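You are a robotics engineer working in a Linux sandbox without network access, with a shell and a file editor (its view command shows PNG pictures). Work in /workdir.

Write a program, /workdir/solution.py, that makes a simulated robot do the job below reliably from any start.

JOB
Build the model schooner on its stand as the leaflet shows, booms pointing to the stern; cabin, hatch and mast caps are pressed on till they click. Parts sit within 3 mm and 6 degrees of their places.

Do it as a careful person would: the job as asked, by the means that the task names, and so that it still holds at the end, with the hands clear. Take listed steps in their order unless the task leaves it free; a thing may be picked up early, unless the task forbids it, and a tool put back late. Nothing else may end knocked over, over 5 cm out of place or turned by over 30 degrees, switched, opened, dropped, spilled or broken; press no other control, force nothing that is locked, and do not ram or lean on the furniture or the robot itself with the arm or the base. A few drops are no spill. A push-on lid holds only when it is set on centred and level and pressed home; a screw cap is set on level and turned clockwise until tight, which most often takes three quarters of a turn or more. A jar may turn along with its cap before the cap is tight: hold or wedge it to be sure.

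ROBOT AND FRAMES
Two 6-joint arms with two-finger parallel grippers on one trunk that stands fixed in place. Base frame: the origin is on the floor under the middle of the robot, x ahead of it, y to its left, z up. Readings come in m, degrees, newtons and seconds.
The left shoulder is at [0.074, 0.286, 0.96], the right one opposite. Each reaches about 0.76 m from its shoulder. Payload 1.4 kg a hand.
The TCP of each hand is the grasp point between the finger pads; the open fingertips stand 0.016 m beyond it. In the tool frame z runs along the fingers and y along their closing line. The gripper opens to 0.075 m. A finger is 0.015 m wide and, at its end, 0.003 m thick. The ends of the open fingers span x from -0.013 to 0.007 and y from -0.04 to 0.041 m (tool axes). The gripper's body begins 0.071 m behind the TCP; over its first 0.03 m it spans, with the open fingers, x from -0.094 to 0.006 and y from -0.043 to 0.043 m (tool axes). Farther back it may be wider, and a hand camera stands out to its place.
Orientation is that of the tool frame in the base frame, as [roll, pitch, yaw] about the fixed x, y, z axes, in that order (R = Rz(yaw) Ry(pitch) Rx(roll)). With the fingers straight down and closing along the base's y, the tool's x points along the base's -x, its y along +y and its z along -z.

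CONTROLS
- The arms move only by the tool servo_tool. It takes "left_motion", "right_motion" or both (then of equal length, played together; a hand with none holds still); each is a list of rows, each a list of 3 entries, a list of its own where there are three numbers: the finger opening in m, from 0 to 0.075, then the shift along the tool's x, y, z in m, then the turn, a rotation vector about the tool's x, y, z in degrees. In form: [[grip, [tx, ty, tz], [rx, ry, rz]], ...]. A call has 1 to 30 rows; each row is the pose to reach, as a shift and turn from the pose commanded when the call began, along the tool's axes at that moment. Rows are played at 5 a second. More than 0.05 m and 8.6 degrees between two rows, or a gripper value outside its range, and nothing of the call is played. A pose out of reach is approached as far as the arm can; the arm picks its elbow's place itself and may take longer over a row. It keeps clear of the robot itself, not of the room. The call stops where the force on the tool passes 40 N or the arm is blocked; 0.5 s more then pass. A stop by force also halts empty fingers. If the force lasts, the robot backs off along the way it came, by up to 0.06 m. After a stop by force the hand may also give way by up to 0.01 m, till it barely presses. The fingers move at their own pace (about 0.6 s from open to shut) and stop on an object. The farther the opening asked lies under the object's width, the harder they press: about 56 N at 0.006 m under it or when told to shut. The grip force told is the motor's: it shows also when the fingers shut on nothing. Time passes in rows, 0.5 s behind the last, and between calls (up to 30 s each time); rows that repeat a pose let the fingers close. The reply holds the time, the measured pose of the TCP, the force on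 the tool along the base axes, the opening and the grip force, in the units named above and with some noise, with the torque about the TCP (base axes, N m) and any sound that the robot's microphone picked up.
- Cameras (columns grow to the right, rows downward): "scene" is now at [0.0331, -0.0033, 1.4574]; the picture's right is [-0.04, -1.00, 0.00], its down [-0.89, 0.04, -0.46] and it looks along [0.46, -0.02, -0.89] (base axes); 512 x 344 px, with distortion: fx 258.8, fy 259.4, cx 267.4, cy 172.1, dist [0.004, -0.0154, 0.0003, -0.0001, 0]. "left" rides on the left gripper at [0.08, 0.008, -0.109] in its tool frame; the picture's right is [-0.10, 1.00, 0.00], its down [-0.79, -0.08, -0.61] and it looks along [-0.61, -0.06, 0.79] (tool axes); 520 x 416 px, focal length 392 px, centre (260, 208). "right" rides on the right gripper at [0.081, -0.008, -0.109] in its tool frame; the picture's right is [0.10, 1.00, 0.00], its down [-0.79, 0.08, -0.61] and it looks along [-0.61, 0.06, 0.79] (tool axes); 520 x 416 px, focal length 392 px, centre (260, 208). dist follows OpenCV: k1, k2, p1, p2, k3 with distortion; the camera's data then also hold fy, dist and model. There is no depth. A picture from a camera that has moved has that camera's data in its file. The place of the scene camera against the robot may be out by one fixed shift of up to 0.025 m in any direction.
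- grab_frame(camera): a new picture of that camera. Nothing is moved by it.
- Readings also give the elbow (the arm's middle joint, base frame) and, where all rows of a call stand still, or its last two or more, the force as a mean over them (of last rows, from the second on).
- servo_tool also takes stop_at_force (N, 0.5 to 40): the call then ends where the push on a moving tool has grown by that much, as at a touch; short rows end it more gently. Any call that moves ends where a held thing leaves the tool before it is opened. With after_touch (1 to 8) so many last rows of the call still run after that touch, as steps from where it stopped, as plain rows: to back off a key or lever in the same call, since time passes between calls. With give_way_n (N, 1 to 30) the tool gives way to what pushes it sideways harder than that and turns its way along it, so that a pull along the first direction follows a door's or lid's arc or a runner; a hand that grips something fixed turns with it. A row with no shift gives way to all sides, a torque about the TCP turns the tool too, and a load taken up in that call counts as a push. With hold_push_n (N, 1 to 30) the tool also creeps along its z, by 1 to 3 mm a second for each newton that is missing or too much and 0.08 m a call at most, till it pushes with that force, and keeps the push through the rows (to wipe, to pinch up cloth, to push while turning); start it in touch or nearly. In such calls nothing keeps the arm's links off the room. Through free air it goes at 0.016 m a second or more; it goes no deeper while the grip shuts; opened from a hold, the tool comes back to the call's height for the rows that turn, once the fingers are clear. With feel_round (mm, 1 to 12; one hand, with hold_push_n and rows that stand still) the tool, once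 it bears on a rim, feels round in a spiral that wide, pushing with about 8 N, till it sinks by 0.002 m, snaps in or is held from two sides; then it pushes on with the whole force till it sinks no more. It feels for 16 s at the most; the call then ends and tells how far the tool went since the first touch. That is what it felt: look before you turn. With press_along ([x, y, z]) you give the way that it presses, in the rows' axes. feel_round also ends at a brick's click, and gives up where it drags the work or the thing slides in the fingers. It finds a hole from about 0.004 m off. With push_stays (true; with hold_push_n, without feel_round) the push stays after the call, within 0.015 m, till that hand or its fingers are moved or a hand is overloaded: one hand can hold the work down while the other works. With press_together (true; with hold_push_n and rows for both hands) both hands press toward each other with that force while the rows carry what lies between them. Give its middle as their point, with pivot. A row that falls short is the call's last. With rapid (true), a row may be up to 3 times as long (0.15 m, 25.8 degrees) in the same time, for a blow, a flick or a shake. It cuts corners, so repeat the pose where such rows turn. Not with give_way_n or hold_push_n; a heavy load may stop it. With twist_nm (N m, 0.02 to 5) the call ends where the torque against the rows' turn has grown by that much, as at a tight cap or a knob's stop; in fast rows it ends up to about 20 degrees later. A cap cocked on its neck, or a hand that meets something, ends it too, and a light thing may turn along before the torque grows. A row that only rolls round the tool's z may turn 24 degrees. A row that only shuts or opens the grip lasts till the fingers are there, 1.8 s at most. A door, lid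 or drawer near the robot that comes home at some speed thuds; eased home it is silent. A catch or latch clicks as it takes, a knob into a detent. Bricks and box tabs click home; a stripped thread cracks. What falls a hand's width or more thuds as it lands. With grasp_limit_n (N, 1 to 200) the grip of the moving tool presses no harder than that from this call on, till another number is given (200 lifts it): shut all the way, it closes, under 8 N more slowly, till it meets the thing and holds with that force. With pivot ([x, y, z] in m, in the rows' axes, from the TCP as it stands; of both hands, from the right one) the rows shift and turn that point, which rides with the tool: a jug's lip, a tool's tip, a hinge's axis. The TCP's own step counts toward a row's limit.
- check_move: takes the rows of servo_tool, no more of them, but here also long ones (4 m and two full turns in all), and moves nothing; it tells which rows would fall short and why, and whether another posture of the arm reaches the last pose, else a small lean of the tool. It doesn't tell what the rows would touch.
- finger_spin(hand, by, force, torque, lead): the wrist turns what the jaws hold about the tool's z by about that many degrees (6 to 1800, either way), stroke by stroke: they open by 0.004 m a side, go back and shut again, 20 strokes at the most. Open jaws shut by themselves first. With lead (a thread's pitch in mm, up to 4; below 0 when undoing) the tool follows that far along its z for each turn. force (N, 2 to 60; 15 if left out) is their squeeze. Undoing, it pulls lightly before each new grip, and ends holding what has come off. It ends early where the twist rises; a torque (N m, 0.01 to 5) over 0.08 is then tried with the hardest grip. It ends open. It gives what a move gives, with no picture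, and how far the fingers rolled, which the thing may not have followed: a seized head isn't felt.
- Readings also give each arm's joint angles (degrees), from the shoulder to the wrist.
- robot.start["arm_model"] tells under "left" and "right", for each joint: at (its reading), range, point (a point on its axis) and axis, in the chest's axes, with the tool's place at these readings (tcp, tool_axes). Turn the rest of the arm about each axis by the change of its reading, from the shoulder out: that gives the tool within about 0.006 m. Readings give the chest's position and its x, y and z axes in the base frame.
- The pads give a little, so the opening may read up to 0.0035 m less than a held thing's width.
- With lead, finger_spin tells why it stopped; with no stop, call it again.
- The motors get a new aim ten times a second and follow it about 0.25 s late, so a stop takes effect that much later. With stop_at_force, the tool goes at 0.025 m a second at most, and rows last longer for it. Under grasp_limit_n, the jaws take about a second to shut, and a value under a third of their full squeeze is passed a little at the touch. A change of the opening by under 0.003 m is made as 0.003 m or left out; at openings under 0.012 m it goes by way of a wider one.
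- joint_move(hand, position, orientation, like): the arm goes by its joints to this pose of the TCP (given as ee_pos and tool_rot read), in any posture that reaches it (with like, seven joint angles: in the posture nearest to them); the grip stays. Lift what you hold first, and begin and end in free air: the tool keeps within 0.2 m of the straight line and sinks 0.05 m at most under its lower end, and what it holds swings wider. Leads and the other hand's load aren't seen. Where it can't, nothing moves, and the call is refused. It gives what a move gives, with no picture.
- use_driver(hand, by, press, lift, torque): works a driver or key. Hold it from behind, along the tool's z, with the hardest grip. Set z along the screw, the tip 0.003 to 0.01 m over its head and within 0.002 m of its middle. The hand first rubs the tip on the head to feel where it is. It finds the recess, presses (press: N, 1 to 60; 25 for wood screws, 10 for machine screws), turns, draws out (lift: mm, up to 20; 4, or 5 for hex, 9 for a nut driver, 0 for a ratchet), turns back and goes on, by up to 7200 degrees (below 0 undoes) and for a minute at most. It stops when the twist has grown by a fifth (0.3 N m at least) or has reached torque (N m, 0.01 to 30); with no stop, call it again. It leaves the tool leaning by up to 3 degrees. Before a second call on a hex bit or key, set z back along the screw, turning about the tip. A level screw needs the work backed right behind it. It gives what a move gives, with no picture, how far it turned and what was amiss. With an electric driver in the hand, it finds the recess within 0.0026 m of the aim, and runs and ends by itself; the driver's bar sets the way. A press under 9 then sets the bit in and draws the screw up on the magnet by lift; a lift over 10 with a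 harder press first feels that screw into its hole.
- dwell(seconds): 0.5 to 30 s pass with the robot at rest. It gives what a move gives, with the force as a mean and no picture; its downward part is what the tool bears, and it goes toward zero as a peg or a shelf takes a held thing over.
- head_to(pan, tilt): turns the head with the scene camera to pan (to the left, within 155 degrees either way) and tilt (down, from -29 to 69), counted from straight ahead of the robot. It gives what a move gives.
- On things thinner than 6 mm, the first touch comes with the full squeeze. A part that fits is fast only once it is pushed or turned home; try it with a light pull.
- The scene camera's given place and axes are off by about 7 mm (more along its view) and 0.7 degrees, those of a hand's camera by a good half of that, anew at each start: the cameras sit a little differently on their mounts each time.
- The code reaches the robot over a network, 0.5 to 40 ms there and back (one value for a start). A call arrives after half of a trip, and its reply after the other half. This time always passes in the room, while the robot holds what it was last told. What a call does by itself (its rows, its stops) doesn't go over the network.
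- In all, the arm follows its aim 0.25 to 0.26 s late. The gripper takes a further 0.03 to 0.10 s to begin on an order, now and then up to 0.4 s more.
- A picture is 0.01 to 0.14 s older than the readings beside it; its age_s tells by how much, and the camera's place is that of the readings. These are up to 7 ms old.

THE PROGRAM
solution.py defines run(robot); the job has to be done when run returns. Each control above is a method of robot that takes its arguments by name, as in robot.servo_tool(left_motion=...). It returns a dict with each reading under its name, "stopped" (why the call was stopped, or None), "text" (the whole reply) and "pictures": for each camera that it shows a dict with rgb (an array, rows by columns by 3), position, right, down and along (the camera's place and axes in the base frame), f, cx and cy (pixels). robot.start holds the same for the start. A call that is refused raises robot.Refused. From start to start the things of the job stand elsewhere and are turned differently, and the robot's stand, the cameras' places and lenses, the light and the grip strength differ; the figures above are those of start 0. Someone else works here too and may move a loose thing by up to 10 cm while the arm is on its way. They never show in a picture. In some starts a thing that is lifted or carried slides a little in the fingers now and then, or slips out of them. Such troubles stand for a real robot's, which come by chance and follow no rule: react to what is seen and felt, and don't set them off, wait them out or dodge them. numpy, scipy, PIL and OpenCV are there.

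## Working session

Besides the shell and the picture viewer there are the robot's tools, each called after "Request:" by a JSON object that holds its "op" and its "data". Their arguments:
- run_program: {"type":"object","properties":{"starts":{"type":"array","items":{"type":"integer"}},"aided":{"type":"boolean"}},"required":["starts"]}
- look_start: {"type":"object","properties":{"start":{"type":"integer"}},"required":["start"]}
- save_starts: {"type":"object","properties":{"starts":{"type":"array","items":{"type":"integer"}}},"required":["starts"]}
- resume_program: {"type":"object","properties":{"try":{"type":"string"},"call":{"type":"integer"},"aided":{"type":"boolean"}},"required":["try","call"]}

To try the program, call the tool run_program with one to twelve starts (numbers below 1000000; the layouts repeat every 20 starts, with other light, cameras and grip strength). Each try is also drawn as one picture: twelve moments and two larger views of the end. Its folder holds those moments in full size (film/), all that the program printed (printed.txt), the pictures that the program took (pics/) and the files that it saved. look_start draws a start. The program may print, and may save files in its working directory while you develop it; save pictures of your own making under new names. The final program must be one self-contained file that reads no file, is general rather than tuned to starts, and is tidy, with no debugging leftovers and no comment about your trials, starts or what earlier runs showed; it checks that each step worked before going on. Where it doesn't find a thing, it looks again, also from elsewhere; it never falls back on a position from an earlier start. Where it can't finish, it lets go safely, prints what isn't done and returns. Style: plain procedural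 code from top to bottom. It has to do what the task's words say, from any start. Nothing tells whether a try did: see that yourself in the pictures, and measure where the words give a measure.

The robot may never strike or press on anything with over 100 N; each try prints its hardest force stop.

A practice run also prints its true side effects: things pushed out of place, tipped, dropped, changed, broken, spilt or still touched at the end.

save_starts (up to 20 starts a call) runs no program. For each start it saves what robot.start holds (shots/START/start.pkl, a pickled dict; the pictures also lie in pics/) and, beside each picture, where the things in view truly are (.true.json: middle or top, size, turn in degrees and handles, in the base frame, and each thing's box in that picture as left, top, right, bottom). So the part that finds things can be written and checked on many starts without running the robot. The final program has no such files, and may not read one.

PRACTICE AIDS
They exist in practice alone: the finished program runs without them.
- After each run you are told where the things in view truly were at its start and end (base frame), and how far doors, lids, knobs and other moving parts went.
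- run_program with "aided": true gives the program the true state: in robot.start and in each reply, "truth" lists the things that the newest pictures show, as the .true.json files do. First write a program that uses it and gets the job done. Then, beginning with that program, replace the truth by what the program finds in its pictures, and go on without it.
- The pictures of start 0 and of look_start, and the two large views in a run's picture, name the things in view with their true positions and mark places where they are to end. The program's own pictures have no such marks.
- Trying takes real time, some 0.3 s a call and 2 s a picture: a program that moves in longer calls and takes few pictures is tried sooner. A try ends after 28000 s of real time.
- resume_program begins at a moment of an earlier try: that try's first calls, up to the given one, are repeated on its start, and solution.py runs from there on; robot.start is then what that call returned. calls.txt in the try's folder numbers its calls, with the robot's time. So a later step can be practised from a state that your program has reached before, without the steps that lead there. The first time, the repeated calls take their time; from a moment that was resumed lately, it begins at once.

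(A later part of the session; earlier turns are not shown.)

```bash
cd /workdir; cat src/f_motion.py
```

```text
# ---------------------------------------------------------------- moving

RUN_UP = np.array([0.35, 0.6, 0.6, 0.8, 0.9, 0.8]) * DEG


def leeway(arm, q):
    """How far each joint is from its limit; the wrist also has to stay ahead of the shoulder."""
    reading, upper, lower = q - arm.errors[0], q[..., 1:2], q[..., 1:2] + q[..., 2:3]
    out = UPPER_ARM * np.sin(upper) + FOREARM[0] * np.cos(lower) + FOREARM[2] * np.sin(lower)
    return np.where(out > 0.08, np.minimum(reading - LOWEST, HIGHEST - reading), -1)


def is_cramped(arm, q, margin):
    """Whether the hand comes that near to its own upper arm or to the column under it."""
    if q[2] + q[3] < 70 * DEG:
        return False
    bodies, column = arm_bodies(arm, q, OPEN), (COLUMN, arm.parent.local @ frame(axes=turn(Z * q[0])))
    return gap(bodies[:3] + bodies[-1:], boxed([([bodies[4], column], 0)]), margin, floor=0) < margin


def reach(arm, tool):
    """The joint angles for this pose of the tool, or None."""
    q = joints_for(arm.parent.local, tool)
    return q if leeway(arm, q).min() > 0 and not is_cramped(arm, q, 0.016) else None


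def joints_or_trouble(arm, tool):
    q = reach(arm, tool)
    if q is None:
        raise Trouble("out of the %s arm's reach" % arm.name)
    return q


def tool_at(arm, q):
    return link_poses(arm.parent.local, q)[6]


def load_of(arm):
    return next((thing for thing in world.things if thing.parent is arm), None)


def other_arm(arm):
    return world.arms[OTHER[arm.name]]


def obstacles_for(arm, without=(), other_at=None):
    """All that this arm has to keep clear of, with the other arm where it is or in the given posture."""
    things = [thing for thing in world.things if not any(rides_on(thing, other) for other in (arm, *without))]
    return boxed([(placed(things), 0), (world.fixtures.values(), 0.004), (arm_bodies(other_arm(arm), other_at), 0.025)])


def boxed(groups):
    """Obstacles from groups of bodies, each group with a distance to keep on top."""
    bodies = [body for group, _ in groups for body in group]
    clouds = [carry(pose, shape.cloud) for shape, pose in bodies]
    return Record(bodies=bodies, clouds=clouds, pads=np.array([pad for group, pad in groups for _ in group]),
                  low=np.array([cloud.min(0) for cloud in clouds]), high=np.array([cloud.max(0) for cloud in clouds]))


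def gap(bodies, obstacles, enough=0.05, floor=TABLE, hopeless=-3 * MM):
    """The least distance of these bodies from the table and the obstacles, up to what is enough."""
    least = enough
    for shape, pose in bodies:
        corners = carry(pose, shape.corners)
        low, high = corners.min(0), corners.max(0)
        least = min(least, low[2] - floor)
        apart = np.maximum(obstacles.low - high, low - obstacles.high).max(1) - obstacles.pads
        for k in np.flatnonzero(apart < least):
            if least < hopeless:
                return least
            (other, other_pose), cloud, pad = obstacles.bodies[k], obstacles.clouds[k], obstacles.pads[k]
            near = cloud[(np.maximum(low - cloud, cloud - high) < max(least, 0) + pad).all(1)]
            if len(near):
                least = min(least, clearance(shape, (near - pose[:3, 3]) @ pose[:3, :3]).min() - pad)
            least = min(least, clearance(other, carry(inverse(other_pose) @ pose, shape.cloud)).min() - pad)
    return least


def moving_bodies(arm, q, opening=None):
    """The bodies of the arm and of its load at these joint angles."""
    bodies = arm_bodies(arm, q, opening)
    return bodies + [(thing.shape, bodies[2][1] @ thing.local) for thing in world.things if thing.parent is arm]


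def span(one, two):
    return np.linalg.norm((one - two) * LEVERS, axis=-1)


def within_limits(arm, q):
    return np.clip(q, LOWEST + arm.errors[0] + DEG, HIGHEST + arm.errors[0] - DEG)


def tightened(corners, is_free):
    """The way with its needless corners left out and the others drawn in."""
    rest, corners = corners[1:], corners[:1]
    while rest:
        skip = next((n for n in range(len(rest) - 1, 0, -1) if is_free(corners[-1], rest[n])), 0)
        corners, rest = corners + [rest[skip]], rest[skip + 1:]
    for share, k in itertools.product((0.6, 0.35, 0.2), range(1, len(corners) - 1)):
        before, corner, after = corners[k - 1:k + 2]
        chord = before + (after - before) * span(before, corner) / (span(before, corner) + span(corner, after))
        nearer = corner + share * (chord - corner)
        if is_free(before, nearer) and is_free(nearer, after):
            corners[k] = nearer
    return corners


def find_way(arm, goal):
    """Corner postures of a free way to the goal: two trees of postures grow from its ends till they meet."""
    obstacles, start, opening = obstacles_for(arm), arm.q, max(arm.opening, arm.width)
    limits = np.minimum(np.minimum(leeway(arm, start), leeway(arm, goal)), 0) - 1e-9
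    ends = [(gap(moving_bodies(arm, end, opening), obstacles, hopeless=-1) - 2 * MM, end) for end in (start, goal)]

    def advance(a, b, margin):
        done, last = 0.0, a
        while done < span(a, b):
            q = a + (b - a) * done / span(a, b)
            needed = min(margin, *(room + 8 * margin * span(q, end) for room, end in ends))
            spare = gap(moving_bodies(arm, q, opening), obstacles, needed + 0.04, hopeless=needed) - needed
            if spare < 0 or (leeway(arm, q) < limits).any() or (span(q, start) > 0.03 and is_cramped(arm, q, 0.012)):
                return last
            done, last = done + 0.6 * spare + 0.005, q
        return b

    def grow(tree, toward, margin):
        branch = tree[span(np.array([branch[-1] for branch in tree]), toward).argmin()]
        tip = advance(branch[-1], toward, margin)
        if tip is toward or span(tip, branch[-1]) > 0.01:
            tree.append(branch + [tip if tip is toward else 0.8 * tip + 0.2 * branch[-1]])
        return tip is toward

    for margin, rounds in ((0.022, 80), (0.013, 200), (0.005, 500)):
        trees = [[start]], [[goal]]
        for k in range(rounds):
            near, far = trees[k % 2], trees[1 - k % 2]
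            if k < 11:
                aim = joints_for(arm.parent.local, shifted(tool_at(arm, near[0][0]), Z * 0.04 * ((k + 1) // 2)))
            else:
                tip = near[world.random.integers(len(near))][-1]
                aim = tip + world.random.uniform() * (PARKED - tip) * (0, 1, 1, 0.5, 0.5, 0) * (k % 3 > 0)
                aim = aim + world.random.normal(size=6) * world.random.uniform(0.02, 0.16) / np.sqrt(LEVERS)
            count = len(near)
            if k:
                grow(near, within_limits(arm, aim), margin)
            if (len(near) > count or not k) and grow(far, near[-1][-1], margin):
                if margin < 0.01: log("  hard way", margin, k)  #D
                return tightened(trees[0][-1] + trees[1][-1][-2::-1], lambda a, b: advance(a, b, margin) is b)
    log("no way", [round(room * 1000) for room, _ in ends], start / DEG, goal / DEG)  #D
    raise Trouble("no free way for the %s arm" % arm.name)


def note_loss(thing):
    """A held thing has left the fingers: it has slid home if it was on a pin or in a hole, else it has to be found again."""
    if thing.socket:
        settle(thing, thing.socket)
        thing.misses = 2
    else:
        forget(thing)


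def send(arm, aims):
    """Plays these poses, given as the robot reads them, as rows."""
    for first in range(0, len(aims), 30):
        rows = [inverse(arm.command) @ aim for aim in aims[first:first + 30]]
        rows = [[arm.opening, row[:3, 3].tolist(), (turn_of(row[:3, :3]) / DEG).tolist()] for row in rows]
        reply = note_reply(world.robot.servo_tool(**{arm.name + "_motion": rows}))
        arm.command = aims[first:first + 30][-1]
        world.clicks += any(sound in str(reply.get("heard")) for sound in ("click", "snap"))
        if reply.get("heard"): log("  heard", reply["heard"])  #D
        if "out of reach" in reply["text"]:
            log("  short row", arm.q / DEG)  #D
            arm.synced = False
        if reply["stopped"]:
            for each in world.arms.values():
                each.command, each.synced = read_tool(reply, each.name), False
            for load in filter(None, map(load_of, world.arms.values())) if "left the tool" in reply["stopped"] else ():
                note_loss(load)
            raise Trouble("the %s arm was stopped: %s" % (arm.name, reply["stopped"]))


def aim_for(arm, q, push):
    """What to ask of the joints so that they rest at q: ahead of it by their friction, by the load and by a push of the tool."""
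    effects, torques = joint_effects(q)
    load, point = load_of(arm), Z * 0.016
    if load:
        point, push = carry(load.local, load.shape.centre), push + Z * sum(solid.weight for solid in load.shape.solids)
    extra = effects.T @ np.concatenate([push, np.cross(tool_at(arm, q)[:3, :3] @ point, push)])
    lead = np.where(arm.forward, 1, -1) * (FRICTION[0] + FRICTION[1] * abs(torques)) + arm.trim
    lead += extra * (1 / STIFFNESS + np.maximum(arm.errors[1], 0) * (norm(push) > 4))
    return np.clip(q - (arm.errors * error_terms(arm, q)).sum(0) + lead, LOWEST, HIGHEST)


def play(arm, path, pushes=(0, 0, 0)):
    """Follows a path of true joint angles, with a push for all of it or for each posture."""
    aims, last, asked = [], arm.q, joints_for(SHOULDERS[arm.name], arm.command)
    for q, push in zip(path, np.broadcast_to(pushes, (len(path), 3))):
        back = np.where(arm.forward, last - q, q - last) * LEVERS
        arm.forward, last = arm.forward ^ (back > 0.45 * MM), np.where((back < 0) | (back > 0.45 * MM), q, last)
        aim = aim_for(arm, q, push)
        step = joint_effects(aim)[0] @ (aim - asked)
        count = math.ceil(max(norm(step[:3]) / 0.042, norm(step[3:]) / (7.2 * DEG), 1))
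        aims += [link_poses(SHOULDERS[arm.name], each)[6] for each in np.linspace(asked, aim, count + 1)[1:]]
        asked = aim
    send(arm, aims)


def note_trim(arm, q):
    """Learns from where a slow move through free air has ended how the aim has to be trimmed."""
    arm.trim = np.clip(arm.trim + (q - arm.q) / (1.4 + 0.6 * arm.trims), -3 * DEG, 3 * DEG)
    arm.trims = min(arm.trims + 1, 3)


def sync(arm):
    """Makes the robot's commanded pose known again, by a move of the joints to where the arm is."""
    aim = link_poses(SHOULDERS[arm.name], aim_for(arm, arm.q, np.zeros(3)))[6]
    angles = Rotation.from_matrix(aim[:3, :3]).as_euler("xyz", degrees=True)
    try:
        note_reply(world.robot.joint_move(hand=arm.name, position=aim[:3, 3].tolist(), orientation=angles.tolist()))
        arm.command, arm.synced = aim, True
    except world.robot.Refused:
        log("  sync refused")  #D
        arm.synced = False


def travel(arm, goal):
    """Goes to a posture by a free way; the other arm is parked if it is in the way."""
    other = boxed([(arm_bodies(other_arm(arm)), 0.025)])
    if goal is not PARKED and not load_of(other_arm(arm)):
        if min(gap(moving_bodies(arm, q), other, floor=0) for q in np.linspace(goal, arm.q, 5)[:-1]) < 0.02:
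            park(other_arm(arm))
    arm.trim, arm.trims = np.zeros(6), 0
    if not arm.synced:
        sync(arm)
    corners, path = find_way(arm, goal), []
    for a, b in zip(corners, corners[1:]):
        tools = [tool_at(arm, q) for q in np.linspace(a, b, 6)]
        steps = [step_between(one, two) for one, two in zip(tools, tools[1:])]
        count = math.ceil(5 * max(max(norm(step[:3]) / 0.035, norm(step[3:]) / (6 * DEG)) for step in steps) + 1e-6)
        path += [*np.linspace(a, b, count + 1)[1:], b]
    play(arm, path)
    if span(arm.q, goal) > 0.012:
        play(arm, [goal] * 3)
    if span(arm.q, goal) > 0.03:
        arm.synced = False
        raise Trouble("the %s arm didn't get where it was sent" % arm.name)


def park(arm):
    if abs(arm.q - PARKED).max() > 5 * DEG:
        travel(arm, PARKED)


def glide(arm, goal, pace=0.01, push=(0, 0, 0)):
    """Moves the tool straight to the goal, by that far a row. Returns the joint angles that it should end with."""
    start = pose_of(arm)
    step = step_between(start, goal)
    count = math.ceil(max(norm(step[:3]) / pace, norm(step[3:]) / (4 * DEG), 1))
    path = [joints_for(arm.parent.local, nudged(start, step * min(1, k / count))) for k in range(1, count + 2)]
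    play(arm, path, push)
    return path[-1]


def run_in(arm, goal, back):
    """Comes to the goal from a little way back, so that each joint always runs in from the same side."""
    q = joints_or_trouble(arm, goal)
    run = joints_for(arm.parent.local, shifted(goal, back)) - q
    run = np.maximum(abs(run), RUN_UP) * np.where(run > -0.02 * DEG, 1, -1)
    run *= min(1, *((leeway(arm, q) + 3 * DEG) / abs(run)), 5 * DEG / abs(run).max())
    play(arm, [q + run * share for share in (0.7, 1, 1, 0.6, 0.3, 0.15, 0.06, 0, 0)])
    note_trim(arm, q)


def set_opening(arm, opening):
    arm.opening = opening
    send(arm, [arm.command] * 2)


# ---------------------------------------------------------------- choosing where to look from

def view_postures(arm, target, distance, count, tilt):
    """Postures in which the camera looks past the fingertips at the target, from about that distance."""
    mount = arm.camera.local
    for _ in range(count):
        yaw, pitch, roll, far, up, side = world.random.uniform(-1, 1, 6)
        axes = turn(Z * yaw * np.pi) @ turn(Y * (pitch + 0.3) * -tilt * DEG) @ turn(X * roll * tilt * 0.7 * DEG) @ DOWN
        sight = mount[:3, :3] @ unit((0.12 * side, -0.2 + 0.1 * up, 1))
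        q = reach(arm, frame(target - axes @ (mount[:3, 3] + sight * distance * (1 + 0.12 * far)), axes))
        if q is not None and leeway(arm, q).min() > 3 * DEG:
            yield q


def view_from(arm, q, without=()):
    """What the arm's camera would have before it in this posture."""
    blockers = placed(thing for thing in world.things if not rides_on(thing, arm) and thing not in without)
    own = moving_bodies(arm, q, OPEN)
    return Record(pose=own[2][1] @ arm.camera.local, focal=392, centre=np.array([260, 208]), size=np.array([520, 416]),
                  blockers=blockers + own[:3] + own[8:] + arm_bodies(other_arm(arm)))


def first_free(arm, postures, avoid=()):
    """The first of these postures that leaves the open hand plenty of room, or None."""
    obstacles = [obstacles_for(arm, other_at=None if load_of(other_arm(arm)) else PARKED), boxed([([PLATFORM, *avoid], 0.02)])]
    return next((q for q in postures if all(gap(moving_bodies(arm, q, OPEN), each) > 0.018 for each in obstacles)), None)


def best_view(arm, things, target, distance, earlier=(), avoid=()):
    """A free posture from which the things show well near the target, from another side than the earlier places, or None."""
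    scored = []
    for q in itertools.islice(view_postures(arm, target, distance, 2000, 65), 100):
        amounts = []
        for thing in things:
            view, pose = view_from(arm, q, [thing]), pose_of(thing)
            edges = visible_edges(thing.shape, pose, view)
            amounts.append(edges.weights @ np.exp(-np.linalg.norm(carry(pose, thing.shape.points[edges.index]) - target, axis=1) / 0.06))
        sight = view.pose[:3, 3] - target
        fresh = min([1] + [0.1 + norm(np.cross(unit(sight), unit(place - target))) for place in earlier])
        fresh *= 1 + (len(things) > 1 and in_sight(view_from(arm, q), target[None])[0])
        scored.append((np.prod(amounts) ** (1 / len(things)) * fresh / norm(sight) / (1 + 0.3 * span(q, arm.q)), len(scored), q))
    return first_free(arm, [q for score, _, q in sorted(scored, reverse=True) if score > 0], avoid)


def go_to_see(things, target, distance, earlier=(), avoid=(), arms=None):
    """Brings the camera of an empty hand to where it shows these things. Returns that arm, or None."""
    arms = arms or sorted(world.arms.values(), key=lambda arm: norm(arm.parent.local[:3, 3] - target))
    for factor, arm in itertools.product((1, 1.35, 1.8), arms):
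        posture = None if load_of(arm) else best_view(arm, things, target, distance * factor, earlier, avoid)
        if posture is not None:
            arm.opening = OPEN
            travel(arm, posture)
            return arm
    return None
```

```bash
cd /workdir; cat src/g_find.py
```

```text
# ---------------------------------------------------------------- finding things

BIG = ("stand", "red plank", "blue plank", "yellow plank", "tray", "deck", "keel", "leaflet", "white plank")
FLAT = (*PLANKS, "tray", "stand")
FACING = ("tray", "leaflet")
LOOK_ALIKES = ("cask", "helm", "cap")
AREA = np.array([(0.14, -0.72), (0.96, 0.72)])


def plan_view(eye, pitch):
    """A view from this place straight down on the whole table, with that much of it to a pixel."""
    view = Record(pose=frame(eye, np.diag([1, -1, -1])), focal=(eye[2] - TABLE) / pitch, blockers=[], pitch=pitch,
                  centre=np.array([eye[0] - AREA[0, 0], AREA[1, 1] - eye[1]]) / pitch, size=(np.ptp(AREA, axis=0) / pitch).astype(int))
    view.places = on_level(view, np.dstack(np.meshgrid(*map(np.arange, view.size))), TABLE)
    return view


MAP = plan_view(Z * 1000, 2 * MM)


def paint(image, view, points, value):
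    """Fills the outline of these points in an image of the view."""
    points = points[(points - view.pose[:3, 3]) @ view.pose[:3, 2] > 0.015]
    if len(points):
        cv2.fillConvexPoly(image, cv2.convexHull(project(view, points).round().astype(np.int32)), value)
    return image


def flat_tops():
    """The corners and the colour of each known top that a part may lie on, the lowest first."""
    tops = [(carry(pose_of(thing), thing.shape.solids[0].points), thing.shape.solids[0].colour) for thing in world.things if thing.name in FLAT]
    return sorted(tops, key=lambda top: top[0][:, 2].max())


def ground_map():
    heights = np.full(MAP.size[::-1], TABLE, np.float32)
    for corners, _ in flat_tops():
        paint(heights, MAP, corners, corners[:, 2].max())
    return np.dstack([MAP.places[..., :2], heights])


def coverage(view, places):
    """How well a hand's view shows each of these places, from 0 to 1."""
    free = np.ones(view.size[::-1], np.float32)
    free[[0, -1]] = free[:, [0, -1]] = 0
    for shape, pose in view.blockers:
        for solid in shape.solids[any(shape is SHAPES[name] for name in FLAT):]:
            paint(free, view, carry(pose, solid.points if shape.solids[1:] else shape.cloud), 0)
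    rays = view.pose[:3, 3] - places
    distance = np.linalg.norm(rays, axis=-1)
    return (pixels_at(cv2.erode(free, np.ones((7, 7))), project(view, places))
            * np.clip((0.7 - distance) / 0.35, 0, 1) * np.clip((rays[..., 2] / distance - 0.35) / 0.35, 0, 1))


def colour_heat(views, name):
    """For each cell of the map, how much a spot of the part's colours stands out there in these views."""
    shape = SHAPES[name]
    colours = np.array([solid.colour for solid in shape.solids])[shape.skin[:, 6].astype(int)]
    colours = [colour for colour in set(colours) if np.mean(colours == colour) > 0.15]
    places = ground_map() + Z * (0.04 if name == "large gaff" else 0.009)
    under = [(cv2.dilate(paint(np.zeros(MAP.size[::-1]), MAP, corners, 3), np.ones((9, 9))), colour) for corners, colour in flat_tops()]
    total, ground, weight = np.zeros((3, *MAP.size[::-1]), np.float32)
    for view in views:
        shown = coverage(view, places)
        cells = shown > 0
        pixels = pixels_at(view.image, project(view, places))[cells]
        own = sum(likeness(pixels, colour) for colour in colours)
        rest = likeness(pixels, "table") + likeness(pixels, "pale wood")
        for mask, colour in under:
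            rest[mask[cells] > 0] += 3 * likeness(pixels[mask[cells] > 0], colour)
        total[cells] += shown[cells] * own / (own + rest + 0.02)
        ground[cells] += shown[cells] * rest / (own + rest + 0.02)
        weight += shown
    width = np.sort(np.ptp(shape.corners, axis=0))[1].clip(0, 0.03) / MAP.pitch
    spot, round_it, on_table = (cv2.GaussianBlur(values, (0, 0), blur) / (cv2.GaussianBlur(weight, (0, 0), blur) + 0.3)
                                for values, blur in ((total, 0.3 * width), (total, 1.5 * width), (ground, 12)))
    return (spot - round_it) * np.clip(2 * on_table, 0.3, 1)


def yaws_for(name, count):
    yaws = wrap(np.arange(count) * 2 * np.pi / count)
    return yaws[abs(yaws) < 40 * DEG] if name in FACING else yaws


def outline_heat(view, name):
    """For each cell of the map, how well a big thing that stands there, turned in the best way, goes with the view."""
    shape, level = SHAPES[name], plan_view(view.pose[:3, 3], 3 * MM)
    pixels = project(view, level.places)
    shown = cv2.erode(np.float32(((pixels > 0) & (pixels < view.size)).all(2)), np.ones((5, 5)))
    image, half = pixels_at(view.image, pixels), int(1.6 * shape.radius / level.pitch) + 2
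    for other, pose in view.blockers:
        if other is not SHAPES["tray"] and other is not SHAPES["leaflet"]:
            paint(shown, level, carry(pose, other.solids[0].points), 0)
    field = np.dstack([edge_field(image, 1.2), colour_share(image, shape.solids[0].colour)]) * cv2.erode(shown, np.ones((4, 4)))[..., None]
    field = np.pad(field, ((half, half), (half, half), (0, 0)))
    place = on_level(level, np.argwhere(shown).mean(0)[::-1], TABLE) if shown.any() else level.places[0, 0]
    wide, heat = Record(**vars(level) | dict(centre=level.centre + 1000, size=level.size + 2000)), 0
    for yaw in yaws_for(name, 90):
        pose, kernel = resting(name, turn(Z * yaw), place), np.zeros((2 * half + 1, 2 * half + 1, 4), np.float32)
        edges, skin = visible_edges(shape, pose, wide), visible_skin(shape, pose, wide)[0]
        (u, v), (x, y) = (np.clip(p - project(wide, place) + half + 0.5, 0, 2 * half).astype(int).T for p in (edges.pixels, skin))
        a, b = edges.normals.T
        np.add.at(kernel[..., :3], (v, u), ([a * a - 0.3, 2 * a * b, b * b - 0.3] * edges.weights).T / (edges.weights.sum() + 1))
        np.add.at(kernel[..., 3], (y, x), 0.2 / max(len(skin), 1))
        heat = np.maximum(heat, cv2.matchTemplate(field, kernel, cv2.TM_CCORR))
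    return pixels_at(heat, project(level, MAP.places))


def peaks_in(heat, count, apart):
    """The places of the highest peaks of a map."""
    places = []
    while len(places) < count and heat.max() > 0.04:
        places.append(MAP.places[tuple(peak_of(heat)[::-1])])
        cv2.circle(heat, peak_of(heat), int(apart / MAP.pitch), 0, -1)
    return places


def grounds_near(place, name):
    """The levels that a part may rest on at this place."""
    u, v = project(MAP, place).astype(int)
    return [TABLE] if name in BIG else np.unique(ground_map()[max(v - 4, 0):v + 5, max(u - 4, 0):u + 5, 2].round(3))


def likely_poses(view, name, place, within):
    """The resting poses near a place whose edges and colours go best with the view."""
    shape, bare, found = SHAPES[name], Record(**vars(view) | dict(blockers=[])), []
    scale = view.focal / norm(view.pose[:3, 3] - place)
    reach, blur = int(within * scale) + 2, max(1.2, shape.radius * scale / 45)
    squares = windows(edge_field(view.image, blur), reach)
    shares = {colour: windows(colour_share(view.image, colour) - 0.4, reach) for colour in {solid.colour for solid in shape.solids}}
    for rest, ground in itertools.product(rests_of(name), grounds_near(place, name)):
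        count = 1 if name in ROUND and abs(rest[2, 2]) > 0.999 else int(np.clip(2 * shape.radius * scale / blur, 24, 72))
        merits, poses = [], []
        for yaw in yaws_for(name, count):
            pose = resting(name, turn(Z * yaw) @ rest, np.array([*place[:2], ground]))
            edges, (pixels, colours) = visible_edges(shape, pose, bare), visible_skin(shape, pose, bare)
            skip, middle = 1 + len(pixels) // 50, carry(pose, shape.centre)
            (u, v), colours = pixels[::skip].round().astype(int).T, colours[::skip]
            scores = edge_scores(squares, edges) - 0.12 * edges.weights.sum() + 0.2 * skip * sum(
                shares[colour][v[colours == colour], u[colours == colour]].sum((0, 1)) for colour in set(colours))
            merits.append(scores.max())
            poses.append(shifted(pose, on_level(view, project(view, middle) + peak_of(scores) - reach, middle[2]) - middle))
        tops = np.flatnonzero((merits >= np.roll(merits, 1)) & (merits >= np.roll(merits, -1)))
        found += [(merits[k], poses[k]) for k in sorted(tops, key=merits.__getitem__)[-2:]]
    return [pose for _, pose in sorted(found, key=lambda each: -each[0])[:8]]


def sunk_by(points, things):
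    """How deep these points are in the things or in the table."""
    return -min([points[:, 2].min() - TABLE] + [clearance(shape, carry(inverse(pose), points)).min() for shape, pose in placed(things)])


def is_taken(name, pose):
    """Whether a known thing is in this place already."""
    core = carry(pose, (SHAPES[name].skin[:, :3] + SHAPES[name].centre) / 2)
    return sunk_by(core, [thing for thing in world.things if name in BIG or thing.name not in FLAT]) > MM


def sightings(view, name, place, within):
    """Fits of a thing of this name near a place, the best first."""
    shape, doubt = SHAPES[name], spread((3, 3, 1 + 9 * (view.camera is world.head)), (0.7, 0.7, 6))
    fits = [rate(fit_shape(shape, pose, view, doubt, (3, 2, 2)), shape, view) for pose in likely_poses(view, name, place, within)]
    return sorted(fits, key=lambda fit: -fit.merit)


def candidates(views, name, wanted):
    """Fits of what looks most like a thing of this name in the wanted cells of the map, the best first."""
    fits, shape, radius = [], SHAPES[name], SHAPES[name].radius
    for view in views:
        view.blockers = view.robot + placed(world.things)
    if name in BIG:
        for view in views:
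            for place in peaks_in(outline_heat(view, name) * wanted, 3, 0.04):
                fits += sightings(view, name, place, 0.012)[:1]
    else:
        for place in peaks_in(colour_heat(views, name) * wanted, 6, np.clip(1.3 * radius, 0.015, 0.03)):
            shown = {view: coverage(view, place[None, None] + Z * 0.02).item() for view in views}
            seen = [fit for view in sorted(views, key=shown.get)[-2:] if shown[view] > 0.3 * max(shown.values())
                    for fit in sightings(view, name, place, 0.008 + 0.5 * radius)[:1]]
            if seen:
                fits.append(max(seen, key=lambda fit: fit.merit))
                fits[-1].score = np.mean([fit.score for fit in seen]) - 0.1 * (len(seen) < 2)
    for place in tray_stations(name):
        seen = [rate(fit_shape(shape, pose_of(place), view, spread(1.5, 2), (3, 2, 2)), shape, view) for view in views]
        fits += sorted((fit for fit in seen if fit.count > 20 and fit.score > 0.7), key=lambda fit: fit.score)[-1:]
    return sorted((fit for fit in fits if fit.score > 0.45 and not is_taken(name, fit.pose)), key=lambda fit: -fit.score)


def joint_fit(name, pose, views, leaning):
    """The pose near this one that suits all the views; a leaning thing may be tilted and raised."""
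    shape, slack = SHAPES[name], spread(0.5, 0.5)
    doubt, guess = spread((3, 3, 4 if leaning else 0.5), (12, 12, 8) if leaning else (1.5, 1.5, 8)), pose
    for reaches in ((5, 3), (3, 2)):
        parts = [evidence(fit_shape(shape, pose, view, doubt, reaches), pose, slack) for view in views]
        information = np.linalg.inv(doubt) + sum(part[0] for part in parts)
        pose = nudged(pose, np.linalg.solve(information, sum(part[1] for part in parts) + np.linalg.solve(doubt, step_between(pose, guess))))
    fits = [rate(fit_shape(shape, pose, view, slack, (2,)), shape, view) for view in views]
    support, score, merit, count = np.mean([(fit.support, fit.score, fit.merit, fit.count) for fit in fits], 0)
    unlikely = 0.04 * leaning + 25 * max(0, sunk_by(carry(pose, shape.cloud), world.things) - 1.2 * MM) * (not socket_at(name, pose))
    return Record(name=name, pose=pose, doubt=np.linalg.inv(information) + slack, support=support, score=score, merit=merit - unlikely * count)


def inspect(name, pose):
    """Looks closely, from two sides, at what seems to be a thing in this pose, and takes note of what it is."""
    probe, views = Record(shape=SHAPES[name], local=pose, parent=None), []
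    middle = middle_of(probe)
    for _ in range(2):
        arm = go_to_see([probe], middle, 0.18 + 1.2 * probe.shape.radius, [view.pose[:3, 3] for view in views], placed([probe]))
        views += [look(arm)] if arm else []
    names = [other for other in (LOOK_ALIKES if name in LOOK_ALIKES else [name]) if is_missing(other)]
    fits = [joint_fit(other, fit.pose, views, leaning) for other in names for view in views
            for fit in sightings(view, other, middle, 0.015)[:5] for leaning in (False, True)[:1 + (other not in FACING + ("stand",))]]
    fits += [joint_fit(name, pose, views, False)] if views and socket_at(name, pose) else []
    fits = sorted((fit for fit in fits if not is_taken(fit.name, fit.pose)), key=lambda fit: -fit.merit)
    say_fits(name, pose, fits, views)  #D
    if fits and fits[0].score > 0.6 and fits[0].support > 0.33:
        back = inverse(views[-1].pose)
        thing = add_thing(fits[0].name, back @ fits[0].pose, both(back[:3, :3]) @ fits[0].doubt @ both(back[:3, :3]).T, views[-1].camera)
        attach(thing, None)
        thing.socket, thing.confirmed = socket_at(thing.name, pose_of(thing)), True


def socket_at(name, pose):
    return next((place for place in tray_stations(name) if norm(pose_of(place)[:3, 3] - pose[:3, 3]) < 0.004 and pose[2, 2] > 0.95), None)


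def is_missing(name):
    return len(named(name)) < 1 + (name in ROUND)


def survey(wanted, most):
    """Pictures from the hands that together show the wanted cells of the map."""
    places, need, views = ground_map()[::12, ::12], wanted[::12, ::12].astype(float), []
    for arm in world.arms.values():
        reachable = np.linalg.norm(places - arm.parent.local[:3, 3], axis=2) < 0.8
        own, postures = need * reachable * (places[..., 1] * SIDE[arm.name] > -0.08), []
        while not load_of(arm) and len(postures) < most and own.sum() > 0.08 * wanted[::12, ::12].sum() / most + 1:
            targets = world.random.choice(places.reshape(-1, 3), 30, p=own.ravel() / own.sum())
            options = [q for target in targets for q in itertools.islice(view_postures(arm, target, 0.37, 40, 40), 2)]
            posture = first_free(arm, sorted(options, key=lambda q: -(coverage(view_from(arm, q), places) * own).sum()))
            if posture is None:
                break
            left = 1 - 0.8 * coverage(view_from(arm, posture), places)
            own, need, postures = own * left, need * left, postures + [posture]
        while postures:
            arm.opening = OPEN
            travel(arm, postures.pop(span(np.array(postures), arm.q).argmin()))
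            views.append(look(arm))
            say("survey", None, views[-1])  #D
    return views


def cells_near(things, distance):
    """The cells of the map within that distance of the area that these things span."""
    inside = paint(np.zeros(MAP.size[::-1], np.uint8), MAP, np.vstack([carry(pose, shape.corners) for shape, pose in placed(things)]), 1)
    return cv2.distanceTransform(1 - inside, cv2.DIST_L2, 5) * MAP.pitch <= distance


def find(names, views, wanted):
    """Finds the missing things of these names among what the views show of the wanted cells."""
    for name in names:
        for fit in candidates(views, name, wanted) if views and is_missing(name) else ():
            if is_missing(name) and not is_taken(name, fit.pose):
                inspect(name, fit.pose)
```

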